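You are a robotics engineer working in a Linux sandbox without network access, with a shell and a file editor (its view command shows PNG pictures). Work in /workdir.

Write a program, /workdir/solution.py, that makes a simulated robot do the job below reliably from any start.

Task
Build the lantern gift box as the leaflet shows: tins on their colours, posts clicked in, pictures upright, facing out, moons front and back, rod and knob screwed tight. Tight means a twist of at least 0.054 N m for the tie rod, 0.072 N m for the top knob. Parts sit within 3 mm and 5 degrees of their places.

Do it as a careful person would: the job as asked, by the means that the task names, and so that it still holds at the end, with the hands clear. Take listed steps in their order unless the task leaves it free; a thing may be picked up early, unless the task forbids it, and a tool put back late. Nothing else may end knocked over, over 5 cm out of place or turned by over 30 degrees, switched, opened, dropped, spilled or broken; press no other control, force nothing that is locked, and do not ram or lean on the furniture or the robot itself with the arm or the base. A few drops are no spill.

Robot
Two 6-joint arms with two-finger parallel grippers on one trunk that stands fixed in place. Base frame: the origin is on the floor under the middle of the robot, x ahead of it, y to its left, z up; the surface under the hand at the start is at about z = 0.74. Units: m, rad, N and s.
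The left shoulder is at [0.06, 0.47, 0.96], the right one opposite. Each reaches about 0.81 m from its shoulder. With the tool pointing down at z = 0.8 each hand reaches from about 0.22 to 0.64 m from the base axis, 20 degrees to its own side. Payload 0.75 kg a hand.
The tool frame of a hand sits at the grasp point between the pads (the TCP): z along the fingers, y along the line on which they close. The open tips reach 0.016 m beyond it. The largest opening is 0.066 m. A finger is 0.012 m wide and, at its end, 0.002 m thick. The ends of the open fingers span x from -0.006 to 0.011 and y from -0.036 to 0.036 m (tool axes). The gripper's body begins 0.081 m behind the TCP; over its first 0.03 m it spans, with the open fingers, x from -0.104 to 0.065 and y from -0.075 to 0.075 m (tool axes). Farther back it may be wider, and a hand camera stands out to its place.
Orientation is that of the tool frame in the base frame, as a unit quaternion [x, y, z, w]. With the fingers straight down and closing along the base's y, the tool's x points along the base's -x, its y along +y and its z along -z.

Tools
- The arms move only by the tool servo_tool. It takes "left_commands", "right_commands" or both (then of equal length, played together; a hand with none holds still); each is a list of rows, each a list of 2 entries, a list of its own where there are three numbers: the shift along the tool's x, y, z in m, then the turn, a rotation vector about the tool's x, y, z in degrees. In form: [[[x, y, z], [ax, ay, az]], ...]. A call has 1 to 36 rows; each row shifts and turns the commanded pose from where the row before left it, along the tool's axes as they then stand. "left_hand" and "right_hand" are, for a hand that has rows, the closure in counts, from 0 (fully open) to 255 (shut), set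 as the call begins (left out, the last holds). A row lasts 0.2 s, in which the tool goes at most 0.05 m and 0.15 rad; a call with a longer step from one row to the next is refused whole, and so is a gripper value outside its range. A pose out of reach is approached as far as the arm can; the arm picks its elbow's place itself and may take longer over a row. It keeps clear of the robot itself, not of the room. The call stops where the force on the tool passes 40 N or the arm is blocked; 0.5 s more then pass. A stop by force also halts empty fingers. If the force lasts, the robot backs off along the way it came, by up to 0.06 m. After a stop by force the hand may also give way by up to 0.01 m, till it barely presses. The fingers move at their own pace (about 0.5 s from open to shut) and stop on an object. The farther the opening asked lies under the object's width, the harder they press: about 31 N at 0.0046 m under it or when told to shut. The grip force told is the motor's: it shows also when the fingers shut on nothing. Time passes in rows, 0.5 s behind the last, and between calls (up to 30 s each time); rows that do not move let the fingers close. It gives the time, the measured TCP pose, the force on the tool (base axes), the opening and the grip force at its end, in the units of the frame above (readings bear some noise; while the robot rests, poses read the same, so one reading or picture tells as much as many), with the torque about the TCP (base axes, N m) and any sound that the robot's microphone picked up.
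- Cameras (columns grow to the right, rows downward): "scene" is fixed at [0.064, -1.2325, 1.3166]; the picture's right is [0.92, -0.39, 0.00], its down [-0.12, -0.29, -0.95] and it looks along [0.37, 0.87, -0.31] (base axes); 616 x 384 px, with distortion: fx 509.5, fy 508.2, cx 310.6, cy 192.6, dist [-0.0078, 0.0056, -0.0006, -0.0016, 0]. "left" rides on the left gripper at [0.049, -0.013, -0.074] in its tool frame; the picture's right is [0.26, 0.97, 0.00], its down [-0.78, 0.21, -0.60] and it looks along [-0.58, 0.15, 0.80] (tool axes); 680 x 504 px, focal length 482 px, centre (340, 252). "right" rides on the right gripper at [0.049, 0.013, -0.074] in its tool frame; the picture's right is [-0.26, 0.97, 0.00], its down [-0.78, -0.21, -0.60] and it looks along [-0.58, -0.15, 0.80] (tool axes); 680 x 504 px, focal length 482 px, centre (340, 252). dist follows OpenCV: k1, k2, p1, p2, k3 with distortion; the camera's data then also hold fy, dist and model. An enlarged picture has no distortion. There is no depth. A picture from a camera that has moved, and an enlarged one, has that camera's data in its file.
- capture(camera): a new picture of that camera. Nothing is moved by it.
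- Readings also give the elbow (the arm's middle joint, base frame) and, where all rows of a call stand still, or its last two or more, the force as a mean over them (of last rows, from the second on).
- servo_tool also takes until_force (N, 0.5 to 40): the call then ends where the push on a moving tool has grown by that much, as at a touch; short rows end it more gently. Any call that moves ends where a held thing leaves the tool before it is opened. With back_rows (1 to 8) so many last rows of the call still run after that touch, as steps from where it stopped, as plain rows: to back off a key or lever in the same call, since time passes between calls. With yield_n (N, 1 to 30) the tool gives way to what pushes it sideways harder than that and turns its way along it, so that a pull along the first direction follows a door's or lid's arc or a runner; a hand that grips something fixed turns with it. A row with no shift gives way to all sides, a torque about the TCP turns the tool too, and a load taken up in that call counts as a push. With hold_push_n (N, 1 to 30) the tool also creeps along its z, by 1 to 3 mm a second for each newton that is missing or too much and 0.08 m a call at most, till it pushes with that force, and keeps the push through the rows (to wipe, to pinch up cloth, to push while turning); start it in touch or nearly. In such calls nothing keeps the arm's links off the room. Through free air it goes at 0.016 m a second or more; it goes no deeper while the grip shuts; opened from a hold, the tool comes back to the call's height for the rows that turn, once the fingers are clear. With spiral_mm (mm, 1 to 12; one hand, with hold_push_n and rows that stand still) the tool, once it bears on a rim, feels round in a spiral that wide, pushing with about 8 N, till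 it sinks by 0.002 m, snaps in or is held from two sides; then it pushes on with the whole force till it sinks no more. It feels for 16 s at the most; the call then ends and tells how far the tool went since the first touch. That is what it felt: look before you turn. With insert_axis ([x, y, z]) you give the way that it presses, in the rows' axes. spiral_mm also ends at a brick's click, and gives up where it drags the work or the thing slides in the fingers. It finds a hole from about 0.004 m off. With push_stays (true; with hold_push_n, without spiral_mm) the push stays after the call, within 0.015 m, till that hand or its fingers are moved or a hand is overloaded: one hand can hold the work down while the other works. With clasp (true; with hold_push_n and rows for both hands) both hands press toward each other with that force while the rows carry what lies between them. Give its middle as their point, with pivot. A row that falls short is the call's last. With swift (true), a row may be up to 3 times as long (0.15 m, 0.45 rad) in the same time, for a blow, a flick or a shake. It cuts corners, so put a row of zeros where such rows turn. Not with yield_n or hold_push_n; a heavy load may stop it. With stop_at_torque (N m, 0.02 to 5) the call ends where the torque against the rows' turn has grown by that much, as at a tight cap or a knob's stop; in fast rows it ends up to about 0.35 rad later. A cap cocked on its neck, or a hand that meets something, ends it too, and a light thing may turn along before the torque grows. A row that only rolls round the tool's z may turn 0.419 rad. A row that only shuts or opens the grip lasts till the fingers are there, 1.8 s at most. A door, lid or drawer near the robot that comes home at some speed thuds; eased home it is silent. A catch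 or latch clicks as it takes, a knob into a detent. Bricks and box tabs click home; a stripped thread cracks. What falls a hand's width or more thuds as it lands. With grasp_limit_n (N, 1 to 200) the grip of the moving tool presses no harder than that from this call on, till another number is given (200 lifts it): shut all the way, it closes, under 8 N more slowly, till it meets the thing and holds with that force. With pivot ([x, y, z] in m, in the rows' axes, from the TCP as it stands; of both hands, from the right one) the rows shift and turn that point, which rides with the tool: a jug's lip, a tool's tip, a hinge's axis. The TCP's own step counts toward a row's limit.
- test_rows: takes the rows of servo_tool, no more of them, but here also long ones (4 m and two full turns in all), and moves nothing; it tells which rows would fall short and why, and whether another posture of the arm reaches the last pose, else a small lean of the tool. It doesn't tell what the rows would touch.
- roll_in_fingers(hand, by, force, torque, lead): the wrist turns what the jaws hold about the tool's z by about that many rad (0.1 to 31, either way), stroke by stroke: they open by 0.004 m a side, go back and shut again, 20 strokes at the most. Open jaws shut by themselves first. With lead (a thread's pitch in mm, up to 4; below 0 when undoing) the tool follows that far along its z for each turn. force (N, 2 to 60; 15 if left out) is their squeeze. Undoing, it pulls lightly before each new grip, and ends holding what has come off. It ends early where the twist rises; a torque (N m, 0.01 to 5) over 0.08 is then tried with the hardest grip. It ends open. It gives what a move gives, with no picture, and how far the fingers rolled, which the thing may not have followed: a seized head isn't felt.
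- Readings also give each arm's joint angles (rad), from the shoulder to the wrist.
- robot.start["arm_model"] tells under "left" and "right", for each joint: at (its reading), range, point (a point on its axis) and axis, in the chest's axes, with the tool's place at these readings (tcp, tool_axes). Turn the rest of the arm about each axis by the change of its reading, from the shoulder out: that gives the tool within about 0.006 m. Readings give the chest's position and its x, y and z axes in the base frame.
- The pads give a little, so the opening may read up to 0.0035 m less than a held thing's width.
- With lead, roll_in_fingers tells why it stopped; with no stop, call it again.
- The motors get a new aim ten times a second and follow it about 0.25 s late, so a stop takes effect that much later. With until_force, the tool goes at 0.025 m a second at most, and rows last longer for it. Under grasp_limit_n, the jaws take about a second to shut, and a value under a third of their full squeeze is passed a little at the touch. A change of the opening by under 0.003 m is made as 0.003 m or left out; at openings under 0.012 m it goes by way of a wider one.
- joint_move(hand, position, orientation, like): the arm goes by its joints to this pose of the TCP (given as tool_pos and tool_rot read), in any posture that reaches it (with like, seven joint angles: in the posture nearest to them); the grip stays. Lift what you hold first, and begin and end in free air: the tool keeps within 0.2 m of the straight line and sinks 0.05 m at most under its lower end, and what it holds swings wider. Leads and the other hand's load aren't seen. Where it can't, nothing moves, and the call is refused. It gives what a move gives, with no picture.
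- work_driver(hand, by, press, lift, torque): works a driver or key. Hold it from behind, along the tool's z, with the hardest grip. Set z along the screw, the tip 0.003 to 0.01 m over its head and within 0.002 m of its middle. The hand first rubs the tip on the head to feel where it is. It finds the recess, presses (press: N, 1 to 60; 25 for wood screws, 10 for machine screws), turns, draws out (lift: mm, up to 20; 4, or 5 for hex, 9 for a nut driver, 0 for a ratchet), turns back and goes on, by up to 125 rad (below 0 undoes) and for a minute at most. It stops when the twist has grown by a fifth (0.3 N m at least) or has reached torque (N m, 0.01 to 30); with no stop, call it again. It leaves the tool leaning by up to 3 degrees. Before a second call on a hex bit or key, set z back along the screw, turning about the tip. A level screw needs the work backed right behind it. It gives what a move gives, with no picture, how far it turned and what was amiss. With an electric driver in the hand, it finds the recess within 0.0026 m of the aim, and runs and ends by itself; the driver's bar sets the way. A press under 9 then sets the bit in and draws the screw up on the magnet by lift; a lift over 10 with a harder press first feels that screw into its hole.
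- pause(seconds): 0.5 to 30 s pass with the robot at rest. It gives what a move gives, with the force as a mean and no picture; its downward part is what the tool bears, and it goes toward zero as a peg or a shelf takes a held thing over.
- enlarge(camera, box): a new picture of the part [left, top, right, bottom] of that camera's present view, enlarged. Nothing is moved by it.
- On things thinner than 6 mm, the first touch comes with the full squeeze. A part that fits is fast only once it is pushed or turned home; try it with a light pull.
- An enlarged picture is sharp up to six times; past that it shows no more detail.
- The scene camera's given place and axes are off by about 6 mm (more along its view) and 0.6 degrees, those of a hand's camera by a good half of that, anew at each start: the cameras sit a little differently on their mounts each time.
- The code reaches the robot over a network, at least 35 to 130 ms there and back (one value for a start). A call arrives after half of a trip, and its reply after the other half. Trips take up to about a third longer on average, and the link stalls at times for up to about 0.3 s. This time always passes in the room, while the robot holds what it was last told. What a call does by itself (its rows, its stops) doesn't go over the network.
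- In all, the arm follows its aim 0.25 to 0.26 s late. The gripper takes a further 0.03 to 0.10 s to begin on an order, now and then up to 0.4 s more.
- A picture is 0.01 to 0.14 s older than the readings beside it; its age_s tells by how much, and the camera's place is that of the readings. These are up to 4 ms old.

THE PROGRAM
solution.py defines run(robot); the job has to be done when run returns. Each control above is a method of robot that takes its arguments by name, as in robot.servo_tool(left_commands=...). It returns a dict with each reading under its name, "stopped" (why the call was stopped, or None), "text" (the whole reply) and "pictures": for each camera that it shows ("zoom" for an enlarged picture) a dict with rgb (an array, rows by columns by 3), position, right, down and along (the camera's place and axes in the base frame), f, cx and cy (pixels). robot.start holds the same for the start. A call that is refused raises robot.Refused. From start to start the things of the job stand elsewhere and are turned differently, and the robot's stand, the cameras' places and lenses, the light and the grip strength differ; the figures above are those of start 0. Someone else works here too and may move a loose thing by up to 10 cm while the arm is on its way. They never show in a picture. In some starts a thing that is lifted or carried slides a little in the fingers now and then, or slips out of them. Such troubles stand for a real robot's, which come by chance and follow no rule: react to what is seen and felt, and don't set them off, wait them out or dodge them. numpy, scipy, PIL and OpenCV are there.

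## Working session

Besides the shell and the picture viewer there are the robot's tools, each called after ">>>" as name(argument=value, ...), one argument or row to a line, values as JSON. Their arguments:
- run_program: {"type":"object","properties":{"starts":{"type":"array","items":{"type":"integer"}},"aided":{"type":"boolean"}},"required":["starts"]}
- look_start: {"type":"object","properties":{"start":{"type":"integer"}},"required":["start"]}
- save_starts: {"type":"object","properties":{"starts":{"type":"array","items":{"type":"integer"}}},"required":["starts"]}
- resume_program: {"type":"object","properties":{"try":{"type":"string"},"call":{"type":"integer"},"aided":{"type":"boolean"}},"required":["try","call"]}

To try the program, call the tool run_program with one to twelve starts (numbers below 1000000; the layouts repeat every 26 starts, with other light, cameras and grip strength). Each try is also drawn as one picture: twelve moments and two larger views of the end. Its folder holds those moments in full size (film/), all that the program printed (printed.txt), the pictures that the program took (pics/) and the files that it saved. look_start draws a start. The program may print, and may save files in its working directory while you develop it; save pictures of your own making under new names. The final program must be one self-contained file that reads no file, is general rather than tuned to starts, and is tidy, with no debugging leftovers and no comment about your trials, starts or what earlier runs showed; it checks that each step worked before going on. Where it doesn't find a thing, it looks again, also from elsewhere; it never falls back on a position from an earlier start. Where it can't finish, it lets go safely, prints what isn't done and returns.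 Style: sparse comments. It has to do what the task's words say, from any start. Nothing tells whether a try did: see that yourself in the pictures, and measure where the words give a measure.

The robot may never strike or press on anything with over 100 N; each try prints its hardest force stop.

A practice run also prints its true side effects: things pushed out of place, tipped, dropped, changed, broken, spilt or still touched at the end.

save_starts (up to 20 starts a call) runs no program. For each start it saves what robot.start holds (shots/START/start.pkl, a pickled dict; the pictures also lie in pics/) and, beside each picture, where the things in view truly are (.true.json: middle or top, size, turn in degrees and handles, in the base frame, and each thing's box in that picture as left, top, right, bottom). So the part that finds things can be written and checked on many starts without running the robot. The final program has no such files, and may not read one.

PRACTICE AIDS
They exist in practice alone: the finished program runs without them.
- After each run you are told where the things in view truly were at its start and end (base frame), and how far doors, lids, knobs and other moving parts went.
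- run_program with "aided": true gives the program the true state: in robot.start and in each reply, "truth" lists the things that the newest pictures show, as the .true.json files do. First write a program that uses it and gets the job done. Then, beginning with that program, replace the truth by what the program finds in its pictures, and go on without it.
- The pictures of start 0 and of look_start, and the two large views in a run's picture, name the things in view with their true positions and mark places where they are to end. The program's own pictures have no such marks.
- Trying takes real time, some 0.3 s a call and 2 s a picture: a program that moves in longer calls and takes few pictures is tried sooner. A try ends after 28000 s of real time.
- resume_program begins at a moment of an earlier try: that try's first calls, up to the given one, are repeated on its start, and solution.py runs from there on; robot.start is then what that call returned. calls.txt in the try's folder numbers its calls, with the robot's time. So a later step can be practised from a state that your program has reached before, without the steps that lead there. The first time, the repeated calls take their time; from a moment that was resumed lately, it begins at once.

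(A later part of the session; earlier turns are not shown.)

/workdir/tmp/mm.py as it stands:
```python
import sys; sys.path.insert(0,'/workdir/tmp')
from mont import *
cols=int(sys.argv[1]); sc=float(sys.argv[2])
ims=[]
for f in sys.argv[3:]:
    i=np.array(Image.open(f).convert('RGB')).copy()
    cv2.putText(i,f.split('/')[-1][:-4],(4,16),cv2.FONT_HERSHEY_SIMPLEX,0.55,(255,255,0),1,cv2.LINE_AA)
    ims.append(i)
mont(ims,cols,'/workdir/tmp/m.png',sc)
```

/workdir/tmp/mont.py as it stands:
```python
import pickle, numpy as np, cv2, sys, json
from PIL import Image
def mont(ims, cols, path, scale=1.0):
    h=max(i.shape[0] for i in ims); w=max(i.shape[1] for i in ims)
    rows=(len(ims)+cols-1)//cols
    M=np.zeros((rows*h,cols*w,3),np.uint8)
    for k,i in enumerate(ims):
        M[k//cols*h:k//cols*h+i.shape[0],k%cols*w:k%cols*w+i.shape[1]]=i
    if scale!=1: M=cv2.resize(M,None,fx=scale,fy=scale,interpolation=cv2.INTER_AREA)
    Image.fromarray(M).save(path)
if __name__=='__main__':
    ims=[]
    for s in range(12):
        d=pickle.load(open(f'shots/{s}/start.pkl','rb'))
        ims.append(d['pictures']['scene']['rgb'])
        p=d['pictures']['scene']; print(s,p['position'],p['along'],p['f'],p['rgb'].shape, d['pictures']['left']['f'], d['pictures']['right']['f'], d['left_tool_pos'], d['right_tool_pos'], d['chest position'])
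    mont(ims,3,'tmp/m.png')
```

```bash
cd /workdir; cat src/g_job.py | sed -n 420,820p; cat src/h_run.py
```

```text
            arm.snapped = False
            for force in (8, 13, 18, 23, 28):
                if mouth.push(0, 0, -TENON, force=(0, 0, -force))[2] < -TENON - 4 or arm.snapped:
                    break
            note("   snapped", arm.snapped, force, mouth.state)  #dbg
            post.fast = arm.snapped
            if not post.fast:
                self.watch(arm, post)
                if norm(mouth.state[:2]) > 3 or mouth.state[2] > -7:
                    raise Trouble("a post doesn't sink into its socket")
            self.release(arm, post, 0.034, 0.17 - post.grip[2, 3])
        if not post.fast:
            self.press_home(arm, post)

    def press_home(self, arm, post):
        """Presses on a post's top with the shut fingers till it clicks."""
        top, R = apply(post.pose, EZ * POST_HEIGHT * MM), (post.pose @ post.grip)[:3, :3]
        T = frame(top - R @ FINGERTIP, R)
        self.travel(arm, arm.solve(shifted(T, EZ * 0.02), np.zeros(6)))
        arm.grip(0.0)
        arm.settle(shifted(T, EZ * 0.008), top + EZ * 0.008, (1, 1, 3), 4)
        arm.snapped = False
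        arm.follow(arm.line(T, 0.003), touching=True)
        for force in (8, 14, 20, 26, 32):
            if arm.snapped or arm.follow([arm.solve(T) + arm.strain(-force * EZ, top)], touching=True):
                break
        note("   pressed", arm.snapped, force, arm.force, untwist(inv(T) @ arm.pose) / spread(1, 1))  #dbg
        arm.ease()
        arm.lift(0.025)
        post.fast = arm.snapped
        if not post.fast:
            raise Trouble("a post doesn't click")

    def seek(self, mouth):
        """Rubs a held nut over the end of its screw till it drops on."""
        arm, part = mouth.arm, mouth.part
        for attempt in range(6):
            self.mind(arm, part)
            mouth.hover(0, 0, 3)
            mouth.push(0, 0, 0, wait=False)
            depth = mouth.push(0, 0, -0.5, force=(0, 0, -2))[2]
            for n, x in enumerate((0, 0.8, 1.6, 0, -0.8, -1.6)):
                if depth > -1.3:
                    depth = mouth.push(x, 2.5 * (-1) ** n, -1, force=(0, 0.7 * (-1) ** n, -2), step=1.5)[2]
            mouth.push(0, 0, -2.5, force=(0, 0, -5 if depth < -1.3 else -2))
            self.mind(arm, part, 0.007)
            note("   seen", mouth.state)  #dbg
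            if -6 < mouth.state[2] < -1.8 and norm(mouth.state[:2]) < 2.5:
                part.parent, part.T, arm.load = self.base, part.goal, None
                return
            mouth.withdraw(8)
        raise Trouble(f"the {part.name} doesn't find its thread")

    def screw(self, arm, part, free_run, tight, squeeze=200):
        """Screws a part down; near its seat in short strokes, since slipping fingers soon wander off it."""
        height, twists = (part.pose @ part.grip)[2, 3] + 0.006, []

        def centre(within):
            T = frame((*self.base.place[:2], height), aim(yaw_of(arm.pose @ frame(R=aim(0).T))))
            if norm(arm.settle(T, within=(within, within, 4), tries=3)) > 0.005:
                arm.settle(T, within=(within, within, 4))
        while len(twists) < 32:
            turn, before = min(2.7 - arm.wound, max(0.45, free_run - part.turned)), arm.wound
            if turn > 0.5:
                if arm.roll(turn, turn / (2 * np.pi) * MM, 0.2, stop_at_torque=0.04):
                    free_run = min(free_run, part.turned + 6)
                else:
                    part.drags.append(arm.torque[2])
            else:
                arm.roll(turn, 0.0, 0.06)
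                twists.append(arm.torque[2] - np.median(part.drags or [0.1]))
            part.turned += arm.wound - before
            note("   turned", round(part.turned, 2), arm.torque[2], arm.opening, np.array(twists[-1:]))  #dbg
            arm.grip(part.width + 0.02)
            if len(twists) > 3 and np.mean(twists[-4:]) > 0.8 * tight and sorted(twists)[-2] > 1.3 * tight:
                break
            if arm.wound > 2.1:
                centre(3)
                arm.roll(-2.7 - arm.wound)
            centre(1.3)
            arm.grip(0.0, squeeze)
            if arm.opening < 0.4 * part.width:
                raise Missing(part, "isn't between the fingers")
            arm.follow([arm.q + arm.strain(-4 * EZ, arm.pose[:3, 3])], touching=True, still=0)
        else:
            arm.grip(part.width + 0.02)
            if np.mean(twists[-12:]) < 0.7 * tight:
                raise Trouble(f"the {part.name} doesn't get tight")
        part.fast = True
        arm.lift(part.shape.skin[:, 2].max() + 0.025 - part.grip[2, 3])
        if not self.seated(arm.mate, part):
            raise Missing(part, "isn't in its place")

    def place_rod(self):
        arm, rod = self.left, self.rod
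        if rod.fast:
            return
        if rod.parent is self.base:
            self.grasp(arm, rod, rod.grip, 0.034)
        else:
            square_on, foot = wrap(yaw_of(self.base.T), np.pi / 2), apply(self.base.pose, EZ * DECK * MM)
            options = [(h / 3, frame(EZ * h * MM, aim(heading * DEG)), level(*foot, square_on - heading * DEG))
                       for heading in range(-180, 180, 15) for h in (162, 175, 190)]
            self.hold(arm, rod, options, 0.034, (0.035, 0.08))
            mouth = Mouth(arm, rod, self.base, (0, 0, 0), STUD, square_on - yaw_of(self.base.pose @ rod.goal))
            self.travel(arm, arm.solve(mouth.tool(0, 0, 75), np.zeros(6)))
            self.observe(arm, [mouth.pose[:3, 3] + np.array(p) * MM for z in (2, 20, 40) for p in square(4, z)], mouth.shaft(-8, 70), rolls=range(0, 360, 45))
            self.mind(arm, rod)
            mouth.hover(0, 0, 14)
            self.seek(mouth)
        self.screw(arm, rod, 35, 0.054)

    @staticmethod
    def edge_grip(offset, tilt, depth):
        """On a panel's top edge, the hand tilted in the panel's plane."""
        return frame(np.array([0, offset, PANEL_HEIGHT - depth]) * MM, aim(-np.pi / 2, tilt * DEG))

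    def find_grooves(self, mouth, tip):
        """One low corner of the panel finds its groove first, then the other."""
        mouth.hover(-2, 0, 4, 0, tip)
        mouth.push(-2, 0, 0, 0, tip, wait=False)
        if not any(mouth.push(-2, y, -2, 0, tip, force=(0, 0.25 * y, -2), step=1.5)[2] < -2.5 for y in (0, 2.5, -2.5)):
            return False
        if not any(mouth.push(0.5, y, -7, 0, tip, force=(1.2, 0.2 * y, -1.5), step=1.5)[0] > -2 for y in (0, 2.5, -2.5)):
            return False
        for yaw in (0, 1.5, -1.5, 2.5, -2.5):
            state = mouth.push(0.5, 0, -9, 0, 0.5, yaw, force=(1.0, 0, -2), step=1.0)
            if state[2] + 2.1 * state[4] < -3:
                break
        self.watch(mouth.arm, mouth.part)
        x, y, z, _, tip, yaw = mouth.state
        note("   seen", mouth.state)  #dbg
        return (max(z, z + 2.1 * tip) < -2 and max(abs(x), abs(y), abs(y - 2.1 * yaw)) < 5
                and mouth.push(0, 0, -18, force=(0, 0, -1.5), step=5)[2] < -13)

    def slot_panel(self, arm, panel):
        depth, tip = POST_HEIGHT - TENON, 3.0
        mouth = max((Mouth(arm, panel, self.base, (0, y, 0), depth) for y in (-60.4, 60.4)),
                    key=lambda m: self.ease_of(arm, [m.tool(-2, 0, 24, 0, tip)]))
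        self.travel(arm, arm.solve(mouth.tool(-2, 0, 24, 0, tip), np.zeros(6)))
        points = [apply(mouth.pose, np.array([x, y, z]) * MM) for x in (5, -10, -110, -126) for y in (-4, 4) for z in (2, 40)]
        self.observe(arm, points, mouth.shaft(10, -depth), False)
        for attempt in range(4):
            self.mind(arm, panel)
            if self.find_grooves(mouth, tip):
                break
            mouth.withdraw(12)
        else:
            raise Trouble("a panel doesn't find its grooves")
        mouth.glide((-35, -55, -75, -95, -112, 5 - depth))
        self.watch(arm, panel)
        note("   seen", mouth.state)  #dbg
        if mouth.state[2] > 10 - depth or norm(mouth.state[:2]) > 8:
            raise Trouble("a panel sticks in its grooves")
        self.release(arm, panel, 0.03, 0.05)

    @property
    def stop(self):
        """On the table, in the middle of the base's left side, x outward."""
        return level(*self.base.place[:2], TABLE, np.pi / 2 + wrap(yaw_of(self.base.T), np.pi / 2)) @ frame(EX * 0.085)

    def wipe(self, panel, holds, *stops):
        """Draws the open fingertips through these poses, lightly pressed down; gives the pose that they got to."""
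        arm, G, _, path = self.reach_for(self.arms, panel, holds, [stops[0]] + way_through(*stops), (0, 10, 20, 30))
        arm.wipe(path[1:])
        return arm.chain.pose(path[-1]) @ inv(G)

    def way_to_stop(self, panel, shift=0.0):
        """The room for steering a flat panel, by one of its edges, square against the base; and its poses on that way."""
        stop, ways = self.stop, []
        x, y, _ = apply(inv(stop), panel.middle + shift)
        with_fingers = np.array(ring(PANEL_HALF / MM, 8) + square(36, 8, 50)) * MM
        for yaw in turn_about(EZ, stop[:3, 0], panel.T[:3, 2]) % (np.pi / 2) - np.array([0, np.pi / 2]):
            pivot = frame(EY * np.sign(yaw) * np.clip((x - PANEL_HALF) / (abs(np.sin(yaw)) + 1e-6), 0, 0.16))
            arc = [level(x, y, 0.002, yaw) @ pivot @ level(0, 0, 0, -s * yaw) @ inv(pivot) for s in np.linspace(0, 1, 5)]
            poses = [stop @ T for T in arc + [level(PANEL_HALF, arc[-1][1, 3], 0.002)]]
            room = min(self.rack.shape.gap(apply(inv(self.rack.T) @ T, with_fingers), 0.02) for T in poses)
            room = min(room, 0.04 - abs(arc[-1][1, 3]), x - PANEL_HALF + 0.015 - 0.11 * abs(np.sin(yaw)), apply(poses[0], 0.076 * EX)[0] - 0.235)
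            ways.append((room - 0.003 * abs(yaw), yaw, poses))
        return max(ways, key=lambda way: way[0])

    def drag_panel(self, panel):
        """Presses the fingertips on a fallen panel and draws it to the free table beside the base."""
        up = panel.T[:3, 0] * np.sign(panel.T[2, 0])
        point = panel.middle + 0.0015 * up + (up[2] < 0.9) * 0.035 * unit(up * up[2] - EZ)
        shifts = [np.r_[spot - panel.middle[:2], 0] for spot in itertools.product(np.arange(0.25, 0.34, 0.01), np.arange(0.17, 0.36, 0.02))]
        shift = max(shifts, key=lambda shift: self.way_to_stop(panel, shift)[0] - 0.04 * norm(shift) + self.whim() * MM)
        swept = np.vstack([apply(panel.T, panel.shape.skin) + s * shift + 0.015 * EZ for s in np.linspace(0.2, 1, 9)])
        if self.base.shape.gap(apply(inv(self.base.T), swept), 0.01) < -0.008:
            raise Missing(panel, "is hemmed in")
        holds = [(0, level(0, 0, 0, heading * DEG), 0.02) for heading in range(0, 360, 30)]
        panel.T = self.wipe(panel, holds, frame(point), frame(point + shift + 0.005 * unit(shift))) @ frame(-point) @ panel.T

    def push_panel(self, panel, yaw, poses):
        holds = [(0, level(PANEL_HALF + 0.005, np.clip(-0.05 * yaw, -0.016, 0.016), 0, heading), 0.04) for heading in (0, np.pi)]
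        try:
            self.wipe(panel, holds, poses[0] @ frame(0.01 * EX), *poses, *[poses[-1] @ frame(x * EX) for x in (-0.008, 0.015)])
        except NoGrip:
            return False
        panel.T = poses[-1] @ inv(poses[0]) @ panel.T
        self.relocate(self.base)
        return True

    def tip_up(self, arm, panel):
        """Tips a panel up about the edge that bears on the base, till the opposite one is between the fingers.

        A corner of the outer fingertip lifts that edge by friction, while the hand rocks to get the other corner under it.
        """
        opening, slope = 0.03, 65
        x, y, _ = apply(inv(self.stop), panel.middle)
        hinge = self.stop @ frame(EY * y)
        lying = np.rint(hinge[:3, :3].T @ panel.T[:3, :3])
        length = 2 * PANEL_HALF + 0.0036 * (2 * abs(lying[0, 2]) - 1)

        def tool(side, radius, rise, yaw=0.0, roll=0.0):
            R = rot(EZ * yaw * DEG) @ rot(EX * roll * DEG) @ rot(EY * (90 - slope) * DEG) @ aim(-side * np.pi / 2)
            return hinge @ frame((length + radius) * rot(-EY * rise * DEG)[:, 0] - R @ (FINGERTIP + EY * side * opening / 2), R)
        ways = []
        for side, rock in itertools.product((1, -1), (1, -1)):
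            stops = [shifted(tool(side, radius, rise, rock * yaw, rock * roll), EZ * 0.003) for radius, rise, yaw, roll in (
                (x + 0.009 - length / 2, 0, 8, 0), (-0.011, 0, 8, 0), (-0.013, 5, 8, 10), (-0.013, 11, 8, 30), (-0.013, 17, -16, 30),
                (-0.013, 35, -8, 15), (-0.014, slope - 10, 0, 0))]
            poses = [stops[0]] + [blend(a, b, s / n) for a, b, n in zip(stops, stops[1:], (5, 2, 3, 3, 5, 5)) for s in range(1, n + 1)]
            path = arm.sweep(poses, 0.0, 0.98)
            if len(path) == len(poses):
                room = min(self.gap(arm, q + arm.chain.strain(q, 10 * EZ), [panel], opening, 0.02, False) + 0.02 * (n < 11) for n, q in enumerate(path))
                note("      way", side, rock, room / MM, np.array(path).min(0), np.array(path).max(0))  #dbg
                ways.append((room - 0.002 * side * lying[2, 0] - 0.003 * np.abs(np.diff(path, axis=0)).sum(), side, path))
        if not ways:
            raise Trouble("the panel is out of reach")
        _, side, path = max(ways, key=lambda way: way[0])
        arm.grip(opening)
        self.travel(arm, arm.solve(shifted(arm.chain.pose(path[0]), EZ * 0.04), path[0]))
        arm.touch(path[0])
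        path = [q + arm.q - path[0] for q in path]
        self.calibration.forget(self.base)
        arm.follow([q + arm.strain(-1.5 * EZ) for q in path[1:6]], touching=True)
        note("      tip0", apply(inv(hinge) @ arm.pose, FINGERTIP + EY * side * opening / 2) / MM, arm.force)  #dbg
        arm.follow(path[6:], touching=True, pace=0.5)
        arm.grip(0.0)
        note("   gripped", arm.opening / MM)  #dbg
        if arm.opening < 0.4 * panel.width:
            raise Missing(panel, "isn't between the fingers")
        panel.origin = hinge @ frame(0.0015 * EX, rot(-EY * slope * DEG)) @ frame(EX * length / 2, lying) @ frame(-panel.shape.core)
        G = inv(panel.origin) @ tool(side, -0.014, slope) @ frame(EY * side * opening / 2)
        panel.parent, panel.T, arm.load = arm.hand, self.shut_on(arm, panel.origin, G), panel
        arm.move(shifted(arm.pose, 0.02 * (hinge[:3, 0] + EZ)), 0.005)

    def pick_up_panel(self, arm, panel):
        for attempt in range(7):
            (room, yaw, poses), (x, y, z) = self.way_to_stop(panel), apply(inv(self.stop), panel.middle)
            if z < 0.006 and abs(x - PANEL_HALF) < 0.012 and abs(y) < 0.045 and abs(yaw) < 6 * DEG:
                return self.tip_up(arm, panel)
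            if not (z < 0.006 and room > 0.001 and self.push_panel(panel, yaw, poses)):
                self.drag_panel(panel)
            self.find_loose(panel)
        raise Trouble("a fallen panel can't be picked up")

    def right_panel(self, arm, panel, side):
        """Stands a held panel on one edge after the other, the fingers going from corner to corner, till its foot is down."""
        core, wrist = frame(panel.shape.core), turn_about(EX, EZ, -panel.T[2, :3])
        for k in range(int(abs(wrist) / (np.pi / 2) + 0.38), 0, -1):
            up = np.sign(wrist) * k * np.pi / 2
            panel.grip = core @ frame(R=rot(EX * up * (1 - 0.5 / k))) @ side @ frame(EZ * 0.064, aim(-np.pi / 2))
            self.regrip(arm, panel, frame(EZ * (PANEL_HALF + 0.0018 * (-1) ** k), rot(-EX * up)) @ inv(core))
            panel.grip = None

    def place_panel(self, i):
        arm, panel = self.left, self.panels[i]
        if panel.parent is self.base:
            return
        if arm.load is None:
            sides = [frame(R=R) @ frame(np.array([-SOCKET, 0, DECK]) * MM) for R in quarters()]
            sides = [T for T in sides if (abs(T[:3, 0] @ self.front) > 0.5) == (panel in self.moons)
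                     and not any(other.parent is self.base and np.allclose(other.T, T) for other in self.panels)]
            panel.goal = min(sides, key=lambda T: apply(self.base.pose @ T, (0, 0, 0)) @ [-1, 1, 0])
            panel.grip = None
            options = [((offset == 0) * 5 - depth, self.edge_grip(offset, tilt, depth), None) for offset in (0, 20, 40) for tilt in (25, 35, 45) for depth in (9, 16)]
            self.bring_rack(panel, [G for _, G, _ in options])
            if panel.parent is None:
                core = frame(panel.shape.core)
                turns = [core @ frame(R=rot(EX * k * np.pi / 2) @ R) @ inv(core) for k in range(4) for R in quarters()[::2]]
                options = [(cost + 5 * (A[0, 0] < 0), A @ G, None) for A in turns if (panel.T @ A)[2, 2] > 0.6 for cost, G, _ in options]
            try:
                self.take(arm, panel, options, 0.04, (0.028, 0), axial=True)
            except NoGrip:
                if panel.parent is self.rack:
                    raise
                self.pick_up_panel(arm, panel)
        side = level(0, 0, 0, np.pi * (panel.T[1, 0] < 0))
        self.right_panel(arm, panel, side)
        place = self.base.pose @ panel.goal

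        def ease(G):
            return self.ease_of(arm, [shifted(place @ G, EZ * h) for h in (0.003, 0.157)], [panel], 0.012)
        if panel.grip is None or ease(panel.grip) == -np.inf:
            grips = [(depth, side @ self.edge_grip(offset, tilt, depth))
                     for offset in (-15, 0, 15) for tilt in (-35, -25, 25, 35, 45, 52) for depth in (9, 16)]
            panel.grip = max(grips, key=lambda g: 0.25 * g[0] + ease(g[1]))[1]
        note("   side", place[:3, 3], panel.grip[:3, 3] / MM, panel.grip[:3, 2])  #dbg
        if self.has_slid(panel):
            self.regrip(arm, panel)
        self.slot_panel(arm, panel)

    def place_roof(self, roof, size, rest):
        """Threads a roof over the rod, down to what it rests on, so many mm above the deck."""
        depth, (_, _, eave, _, foot, _) = ROD_HEIGHT - rest, size
        if roof.parent is self.base:
            return
        if roof.origin is None:
            self.find_roofs([roof])
        arm = self.hand_at(roof.place)
        goal, opening, turns = frame(EZ * (DECK + rest - eave) * MM), roof.width + 0.02, [frame(R=R) for R in quarters()]
        options = [(tilt, A @ frame(EZ * (foot + 17) * MM, aim(0, tilt * DEG)), self.base.pose @ goal @ B)
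                   for A in turns for B in turns for tilt in range(5, 35, 5)]
        self.hold(arm, roof, options, opening, (0.06, (depth + 25) * MM))
        mouth = Mouth(arm, roof, self.base, (0, 0, eave), depth, 0.0)
        self.travel(arm, arm.solve(mouth.tool(0, 0, eave + 16), np.zeros(6)))
        points = [self.base.place + np.array(p) * MM for z in (DECK + 70, DECK + 135, DECK + ROD_HEIGHT + 20) for p in square(80, z)]
        self.observe(arm, points, mouth.shaft(20, -depth), False)
        for attempt in range(4):
            self.mind(arm, roof)
            mouth.hover(0, 0, 4)
            if mouth.wiggle(-6, -3.5) and mouth.wiggle(-26, -21.5):
                break
            mouth.withdraw(10)
        else:
            raise Trouble(f"the {roof.name} doesn't go over the rod")
        rim = eave - depth
        mouth.glide(np.linspace(-26, rim + 6, int(depth / 20) + 1)[1:])
        for attempt in range(3):
            self.watch(arm, roof)
            if mouth.state[2] > rim + 16:
                raise Trouble(f"the {roof.name} sticks on the rod")
            mouth.last = np.r_[mouth.state, 0, 0, 0]
            if any(mouth.push(0, 0, rim - 3, 0, 0, yaw, force=(0, 0, -1.5), step=1.5)[2] < rim - 2 for yaw in (0, 1, -1, 2, -2, 3, -3)):
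                mouth.push(0, 0, -depth, force=(0, 0, -3))
            self.watch(arm, roof)
            note("   seen", mouth.state)  #dbg
            if mouth.state[2] < 2.5 - depth:
                break
            arm.ease()
            arm.lift(0.005, step=0.004, still=2)
        else:
            raise Trouble(f"the {roof.name} doesn't settle")
        self.release(arm, roof, opening, (depth - foot + 30) * MM)

    def stand_knob(self, arm):
        """Takes the lying knob with the hand tilted one way, and stands it on the table with the hand tilted the other."""
        knob = self.knob
        middle, axis = apply(knob.T, KNOB_MIDDLE), knob.T[:3, 2]
        side = unit(np.cross(EZ, axis))
        R = np.c_[np.cross(side, axis), side, axis]
        knob.T = frame(middle - R @ KNOB_MIDDLE, R)

        def grip(tilt, roll):
            R = aim(0, tilt * DEG, roll)
            return frame(KNOB_MIDDLE - 0.009 * R[:, 2], R)
        spots = [level(0.31, arm.sign * y, TABLE, yaw * DEG) for y in (0.27, 0.35) for yaw in range(0, 360, 30)]
        options = [(0, G, spot) for G in (grip(52, 0), grip(40, np.pi)) for spot in spots]
        lying = [level(0.35, arm.sign * 0.3, TABLE + 0.0144, arm.sign * yaw * DEG) @ frame(R=rot(EY * np.pi / 2)) @ frame(-KNOB_MIDDLE)
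                 for yaw in (45, 0, -60, -120)]
        options += [(200, grip(90, roll), place) for roll in (0, np.pi) for place in lying]
        knob.grip = None
        self.put_down(arm, knob, self.take(arm, knob, options, 0.056, (0.05, 0.04))[1])

    def place_knob(self):
        knob = self.knob
        if knob.fast:
            return
        if knob not in self.things:
            self.find_knob()
        arm = self.hand_at(knob.place)
        if knob.parent is self.base:
            self.grasp(arm, knob, knob.grip, 0.056)
        else:
            if arm.load is not None and knob.grip is None:
                self.put_down(arm, knob, knob.origin)
            for attempt in range(4):
                if arm.load is None and knob.T[2, 2] < 0.9:
                    self.stand_knob(arm)
                    if not self.study_knob(apply(knob.T, KNOB_MIDDLE)):
                        raise Missing(knob)
            if arm.load is None:
                if knob.T[2, 2] < 0.9:
                    raise Trouble("the knob won't stand")
                knob.T = frame(apply(knob.T, KNOB_MIDDLE) - KNOB_MIDDLE)
            square_on, foot = wrap(yaw_of(self.base.T), np.pi / 2), apply(self.base.pose, EZ * (DECK + KNOB_SEAT) * MM)
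            options = [(0, frame(EZ * 0.028, aim(heading * DEG)), level(*foot, square_on - heading * DEG)) for heading in range(-180, 180, 15)]
            self.hold(arm, knob, options, 0.056, (0.04, 0.025))
            mouth = Mouth(arm, knob, self.base, (0, 0, 0), ROD_HEIGHT - KNOB_SEAT, square_on - yaw_of(self.base.pose @ knob.goal))
            self.travel(arm, arm.solve(mouth.tool(0, 0, 16), np.zeros(6)))
            self.observe(arm, [mouth.pose[:3, 3] + np.array(p) * MM for z in (-30, -5, 20) for p in square(16, z)], mouth.shaft(-8, 25), False, range(0, 360, 45))
            self.seek(mouth)
        self.screw(arm, knob, 39, 0.072, 14)
class Lantern(Job):
    done = 0

    def steps(self):
        step = functools.partial
        return [("finding the rack", self.survey_rack), ("finding the base", self.survey_base),
                ("finding the roofs", step(self.find_roofs, self.roofs)), ("the base", self.place_base),
                *[(f"the {colour} tin", step(self.place_tin, i)) for i, colour in enumerate(COLOURS)],
                *[(f"post {i + 1}", step(self.place_post, i)) for i in range(4)],
                ("the tie rod", self.place_rod),
                *[(f"panel {n + 1}", step(self.place_panel, i)) for n, i in enumerate((1, 0, 3, 2))],
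                ("the large roof", step(self.place_roof, self.roofs[0], LARGE_ROOF, 130)),
                ("the small roof", step(self.place_roof, self.roofs[1], SMALL_ROOF, 174)),
                ("the top knob", self.place_knob), ("putting the rack back", self.return_rack)]

    def recover(self):
        """Gets the hands clear and finds what has gone astray."""
        for arm in self.arms:
            arm.ease()
            if arm.load is None and arm.opening < 0.05:
                arm.grip(arm.opening + 0.016)
            self.back_off(arm)
        while self.astray:
            body = self.astray[-1]
            if body in (self.base, self.rack):
                self.relocate(body)
            else:
                self.find_part(body)
            self.astray.remove(body)

    def persist(self, step):
        """Tries a step till it works, looking from other places each time; gives the last trouble if it never does."""
        self.stray, self.astray, last = 0.0, [], None
        for attempt in range(10):
            try:
                if attempt:
                    self.stray = self.dice.uniform(-18, 18) if attempt > 1 else 0.0
                    self.recover()
                if self.done > 3 and attempt < 6 and self.roofs[0].parent is not self.base:
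                    self.place_base(0.018)
                step()
                return None
            except Exception as trouble:
                last = trouble
                note("RETRY", trouble if isinstance(trouble, Trouble) else "CRASH " + repr(trouble), [f"{f.name}:{f.lineno}" for f in __import__("traceback").extract_tb(trouble.__traceback__)][1:])  #dbg
                if isinstance(trouble, Missing) and trouble.body not in self.astray:
                    self.astray.append(trouble.body)
        return last

    def let_go(self, arm):
        """Puts what the hand holds back where it came from, and clears the hand."""
        self.astray = []
        self.recover()
        if arm.load is not None:
            part = arm.load
            self.put_down(arm, part, part.origin)
            self.recover()
        self.rest(arm)

    def build(self):
        steps = self.steps()
        while self.done < len(steps):
            note("STEP", self.done, steps[self.done][0])  #dbg
            trouble = self.persist(steps[self.done][1])
            if trouble:
                print(f"Stopped because {trouble}. Not done: {', '.join(name for name, _ in steps[self.done:])}.")
                break
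            self.done += 1
            save(self, f"step{self.done}")  #dbg
        for arm in self.arms:
            try:
                self.let_go(arm)
            except Exception as trouble:
                print(f"The {arm.side} hand isn't parked because {trouble}.")


def run(robot):
    Lantern(robot).build()
```

```bash
cd /workdir; python tmp/mm.py 3 0.9 $(for s in 141 145 147 148 149 140 142 143 139; do ls runs/071_start$s/film/11*; done); python -c "
from PIL import Image; print(Image.open('/workdir/tmp/m.png').size)"
```

```text
(1728, 1080)
```

View /workdir/tmp/m.png

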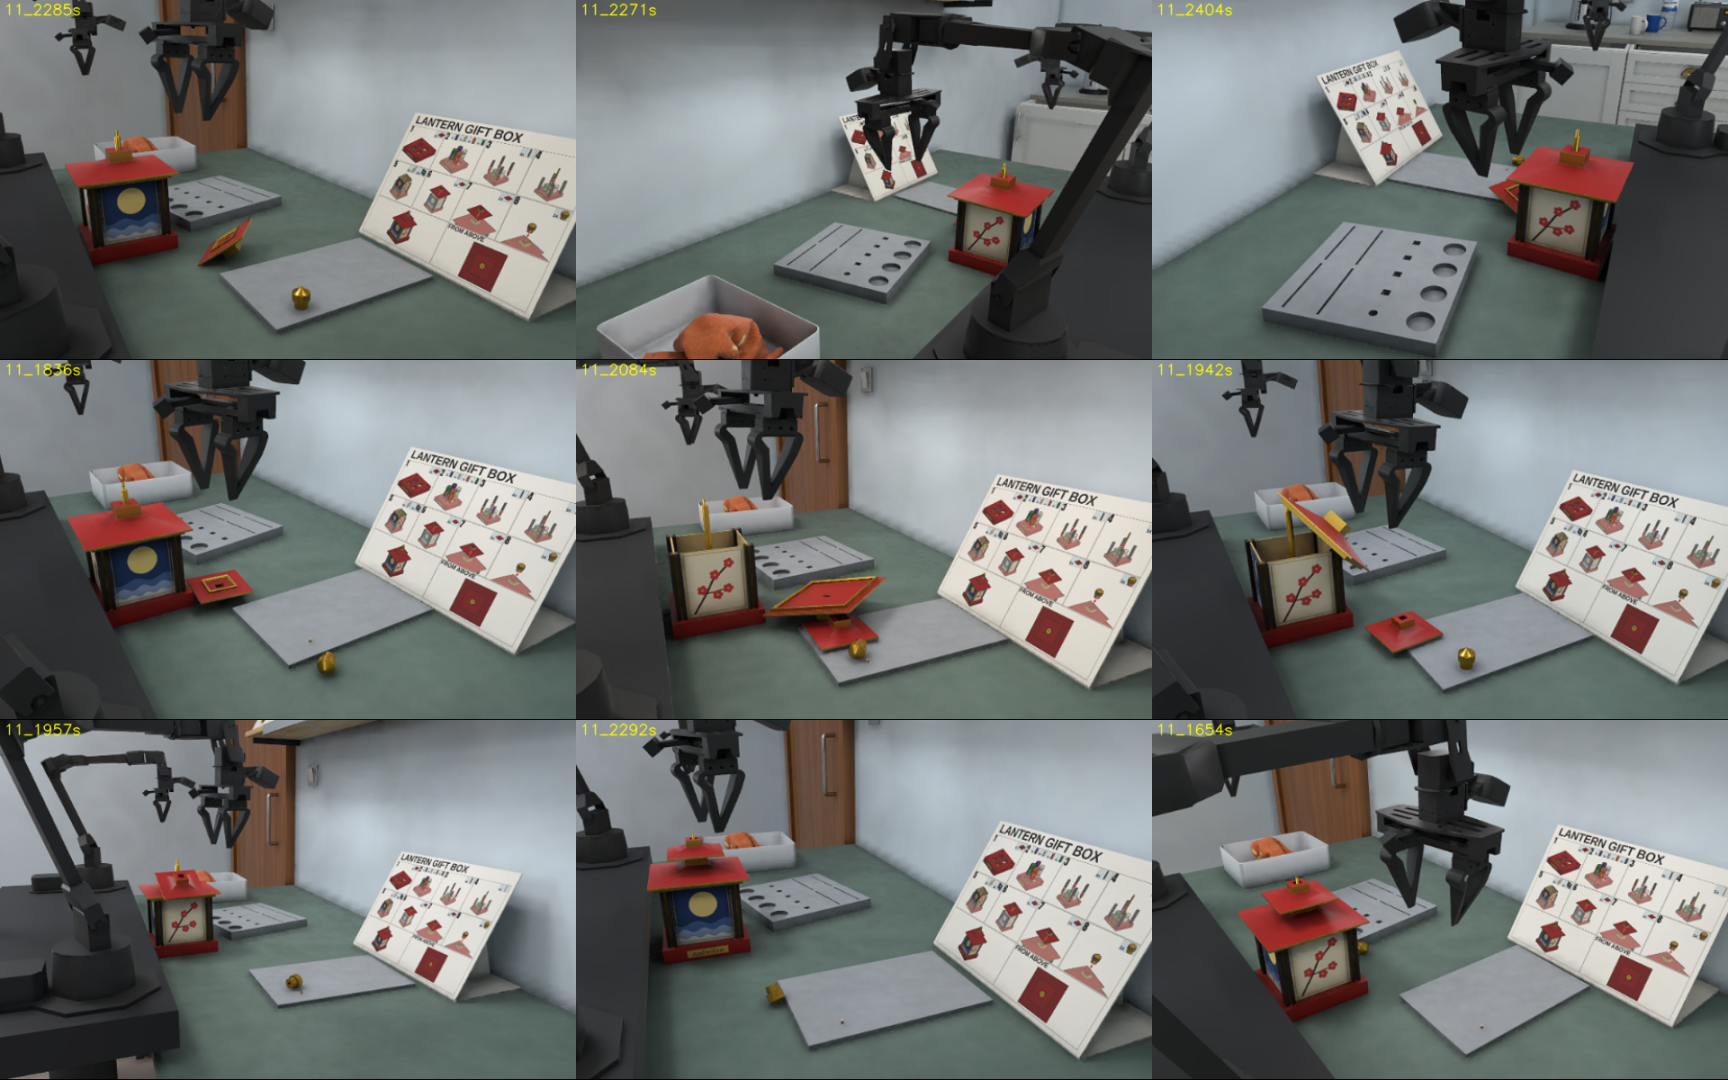

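```bash
cd /workdir; grep -E "knob" runs/071_start143/log.txt | cut -c1-200 | head -30; echo; grep -E "seated large|roof " runs/071_start145/log.txt | cut -c1-200 | head -30; echo; grep -E " knob " runs/071_start139/log.txt | cut -c1-200 | head -8; ls runs/071_start143/*knob* | head -12
```

```text
[754] STEP 19 the top knob
[759]    candidate knob 0.87 [ 0.47 -0.44  0.74] 0
[763]    candidate knob 0.98 [ 0.47 -0.44  0.74] 0
[763]    knob 172 0.8911917098445595 [ 0.47 -0.44  0.76] [ 0.83 -0.55 -0.02] [173, 172, 105, 82, 59, 51, 49, 49, 49, 48, 40, 39, 38]
[763]    choose knob (17, 7.0, 37) pick z [-0.65  0.43 -0.63] at [-5.79  0.   26.89]
[766]    confirm knob (82, 0.8541666666666666) [ 0.21  0.28 -0.49  0.6   0.04  0.01]
[771] RETRY the knob slipped from the fingers ['place_knob:2671', 'stand_knob:2655', 'take:2091', 'lift:1028', 'follow:2915', 'follow:991', 'send:967', 'call:2938', 'call:958']
[780]    candidate knob 0.95 [ 0.48 -0.44  0.76] 180
[784]    candidate knob 0.95 [ 0.47 -0.44  0.74] 0
[784]    knob 156 0.8478260869565217 [ 0.47 -0.44  0.76] [ 0.8  -0.59 -0.02] [156, 156, 97, 71, 58, 58, 47, 47, 47, 43, 42, 35, 34]
[784]    choose knob (17, 7.0, 37) pick z [-0.63  0.46 -0.63] at [-5.79  0.   26.89]
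[787]    confirm knob (88, 0.8712871287128713) [ 0.11  0.05 -0.83  0.13  0.03  0.  ]
[793] DROP knob way [ 0.35 -0.35  0.78]
[795] RETRY the knob was dropped on purpose ['place_knob:2671', 'stand_knob:2655', 'put_down:2190', 'travel:1292', 'follow:2914']
[804]    candidate knob 0.94 [ 0.37 -0.3   0.74] 0
[808]    candidate knob 0.95 [ 0.37 -0.3   0.74] 0
[808]    knob 75 0.39893617021276595 [ 0.37 -0.3   0.76] [-0.32 -0.95 -0.02] [75, 73, 71, 57, 54, 54, 49, 48, 46, 45, 43, 40, 39]
[808]    candidate knob 0.62 [ 0.38 -0.3   0.76] 180
[812]    candidate knob 0.95 [ 0.37 -0.29  0.74] 0
[812]    knob 62 0.34444444444444444 [ 0.38 -0.29  0.76] [ 0.77  0.63 -0.1 ] [62, 59, 58, 56, 55, 54, 53, 47, 46, 45, 43, 41, 35]
[816]    candidate knob 0.98 [ 0.37 -0.29  0.74] 0
[820]    candidate knob 0.98 [ 0.38 -0.29  0.74] 0
[820]    knob 64 0.35359116022099446 [ 0.37 -0.29  0.76] [-0.1  -0.06  0.99] [64, 61, 58, 54, 52, 51, 49, 49, 48, 44, 41, 35, 35]
[820]    candidate knob 0.46 [ 0.37 -0.31  0.74] 0
[824]    candidate knob 0.96 [ 0.38 -0.29  0.74] 0
[824]    knob 63 0.33157894736842103 [ 0.37 -0.29  0.76] [-0.9  -0.35  0.26] [63, 62, 62, 61, 60, 59, 47, 47, 46, 42, 42, 38, 33]
[826]    candidate knob 0.98 [ 0.37 -0.29  0.74] 0
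[830]    candidate knob 0.97 [ 0.38 -0.29  0.74] 0
[830]    knob 69 0.359375 [ 0.37 -0.29  0.76] [0.09 0.99 0.09] [69, 67, 62, 60, 59, 55, 55, 54, 49, 48, 37, 36, 36]
[830]    candidate knob 0.49 [ 0.37 -0.31  0.74] 0

[35]    candidate large roof 0.82 [ 0.63 -0.32  0.75] 85
[35]    roof large roof (518, 0.9592592592592593) [ 0.63 -0.32  0.75] 84.76010762709618 [0.12 0.09]
[35]    candidate small roof 0.79 [ 0.44 -0.25  0.75] 65
[35]    roof small roof (417, 0.8273809523809523) [ 0.44 -0.25  0.75] 65.90940906622332 [0.19 0.01]
[730]    candidate large roof 0.77 [ 0.62 -0.33  0.75] 85
[730]    roof large roof (511, 0.9678030303030303) [ 0.63 -0.33  0.75] 84.60667913850315 [-0.07  0.4 ]
[730]    choose large roof (10, 7.0, 24) pick z [ 0.08 -0.01 -1.  ] at [ 0.   0.  46.9]
[733]    confirm large roof (266, 0.8498402555910544) [-1.24  1.28  0.8  -0.05  0.11  0.05]
[745]    watch large roof [(207, 0.6), (238, 0.8), (245, 0.76), (0, 0.0)] [4.5, 4.2, 2.4, 3.6, 2.8, 2.7] [-0.1   0.06  0.54  0.12 -0.03  0.14] [-1.76 -1.12  0.28 -0.09 -0.16 -0.16]
[758]    watch large roof [(138, 0.48), (194, 0.75), (82, 0.78), (63, 0.9)] [3.5, 3.3, 2.5, 3.3, 2.5, 1.6] [-0.28 -0.1  -0.24 -0.12  0.18 -0.09] [ 0.87 -1.08  0.79 -0.01 -0.12  0.08]
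[762]    watch large roof [(144, 0.5), (181, 0.72), (62, 0.71), (81, 0.98)] [4.6, 4.3, 4.4, 4.3, -inf, 4.3] [-0.09 -0.05  0.03 -0.12  0.34 -0.08] [-0.29 -0.06  0.48 -0.02 -0.08 -0.13]
[766]    seated large roof (237, 0.73) [ 0.23  0.5  -2.43  0.04 -0.19  0.13] [-0.04  2.62 -0.61 -0.02 -0.01  0.08]
[771]    candidate small roof 0.82 [ 0.43 -0.25  0.75] 65
[771]    roof small roof (403, 0.8092369477911646) [ 0.44 -0.25  0.75] 65.83319140828287 [0.43 0.54]
[771]    choose small roof (12, 7.0, 52) pick z [ 0.02  0.08 -1.  ] at [ 0.  0. 38.]
[774]    confirm small roof (270, 0.8709677419354839) [-0.78  1.43  0.35 -0.03 -0.52  0.04]
[781] DROP small roof way [ 0.39 -0.11  1.  ]
[783] RETRY the small roof was dropped on purpose ['place_roof:2608', 'travel:1292', 'follow:2914']
[792]    candidate small roof 0.54 [ 0.41 -0.15  0.75] 15
[792]    roof small roof (166, 0.3648351648351648) [ 0.4  -0.15  0.76] 11.939795091608367 [ 0.25 -0.62]
[792]    candidate small roof 0.33 [ 0.39 -0.13  0.75] 85
[792]    roof small roof (57, 0.13380281690140844) [ 0.4  -0.14  0.75] 92.75324336388087 [-2.24  0.82]
[792]    candidate small roof 0.32 [ 0.41 -0.13  0.75] 0
[792]    roof small roof (175, 0.38293216630196936) [ 0.4  -0.15  0.76] 11.868958192648234 [ 0.27 -0.6 ]
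[796]    candidate small roof 0.3 [ 0.4  -0.15  0.75] 5
[796]    roof small roof (136, 0.3953488372093023) [ 0.39 -0.15  0.76] 12.005876238179631 [0.21 0.04]
[796]    candidate small roof 0.23 [ 0.41 -0.17  0.75] 10
[796]    roof small roof (91, 0.25277777777777777) [ 0.4  -0.17  0.75] 12.675925846274435 [-0.07 -3.45]
[796]    candidate small roof 0.22 [ 0.4  -0.13  0.75] 20
[796]    roof small roof (133, 0.39233038348082594) [ 0.39 -0.15  0.76] 12.095022256367281 [0.18 0.36]

[727]    candidate knob 0.85 [ 0.48 -0.31  0.74] 0
[731]    candidate knob 0.88 [ 0.48 -0.31  0.74] 0
[731]    knob 150 0.7537688442211056 [ 0.47 -0.31  0.77] [-0.01 -0.    1.  ] [150, 69, 65, 55, 45, 43, 43, 42, 42, 40, 36, 35, 31]
[731]    choose knob (16, 7.0, 22) pick z [ 0.  0. -1.] at [ 0.  0. 28.]
[734]    confirm knob (101, 0.9351851851851852) [ 0.34  0.41 -0.5  -0.02  0.04 -0.  ]
[739] DROP knob way [ 0.43 -0.12  0.92]
[741] RETRY the knob was dropped on purpose ['place_knob:2682', 'travel:1292', 'follow:2914']
[750]    candidate knob 0.2 [ 0.47 -0.24  0.74] 0
runs/071_start143/s0763_147_knob.jpg
runs/071_start143/s0763_148_knob.jpg
runs/071_start143/s0784_150_knob.jpg
runs/071_start143/s0784_151_knob.jpg
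runs/071_start143/s0808_153_knob.jpg
runs/071_start143/s0808_154_knob.jpg
runs/071_start143/s0812_155_knob.jpg
runs/071_start143/s0812_156_knob.jpg
runs/071_start143/s0820_157_knob.jpg
runs/071_start143/s0820_158_knob.jpg
runs/071_start143/s0824_159_knob.jpg
runs/071_start143/s0824_160_knob.jpg
```

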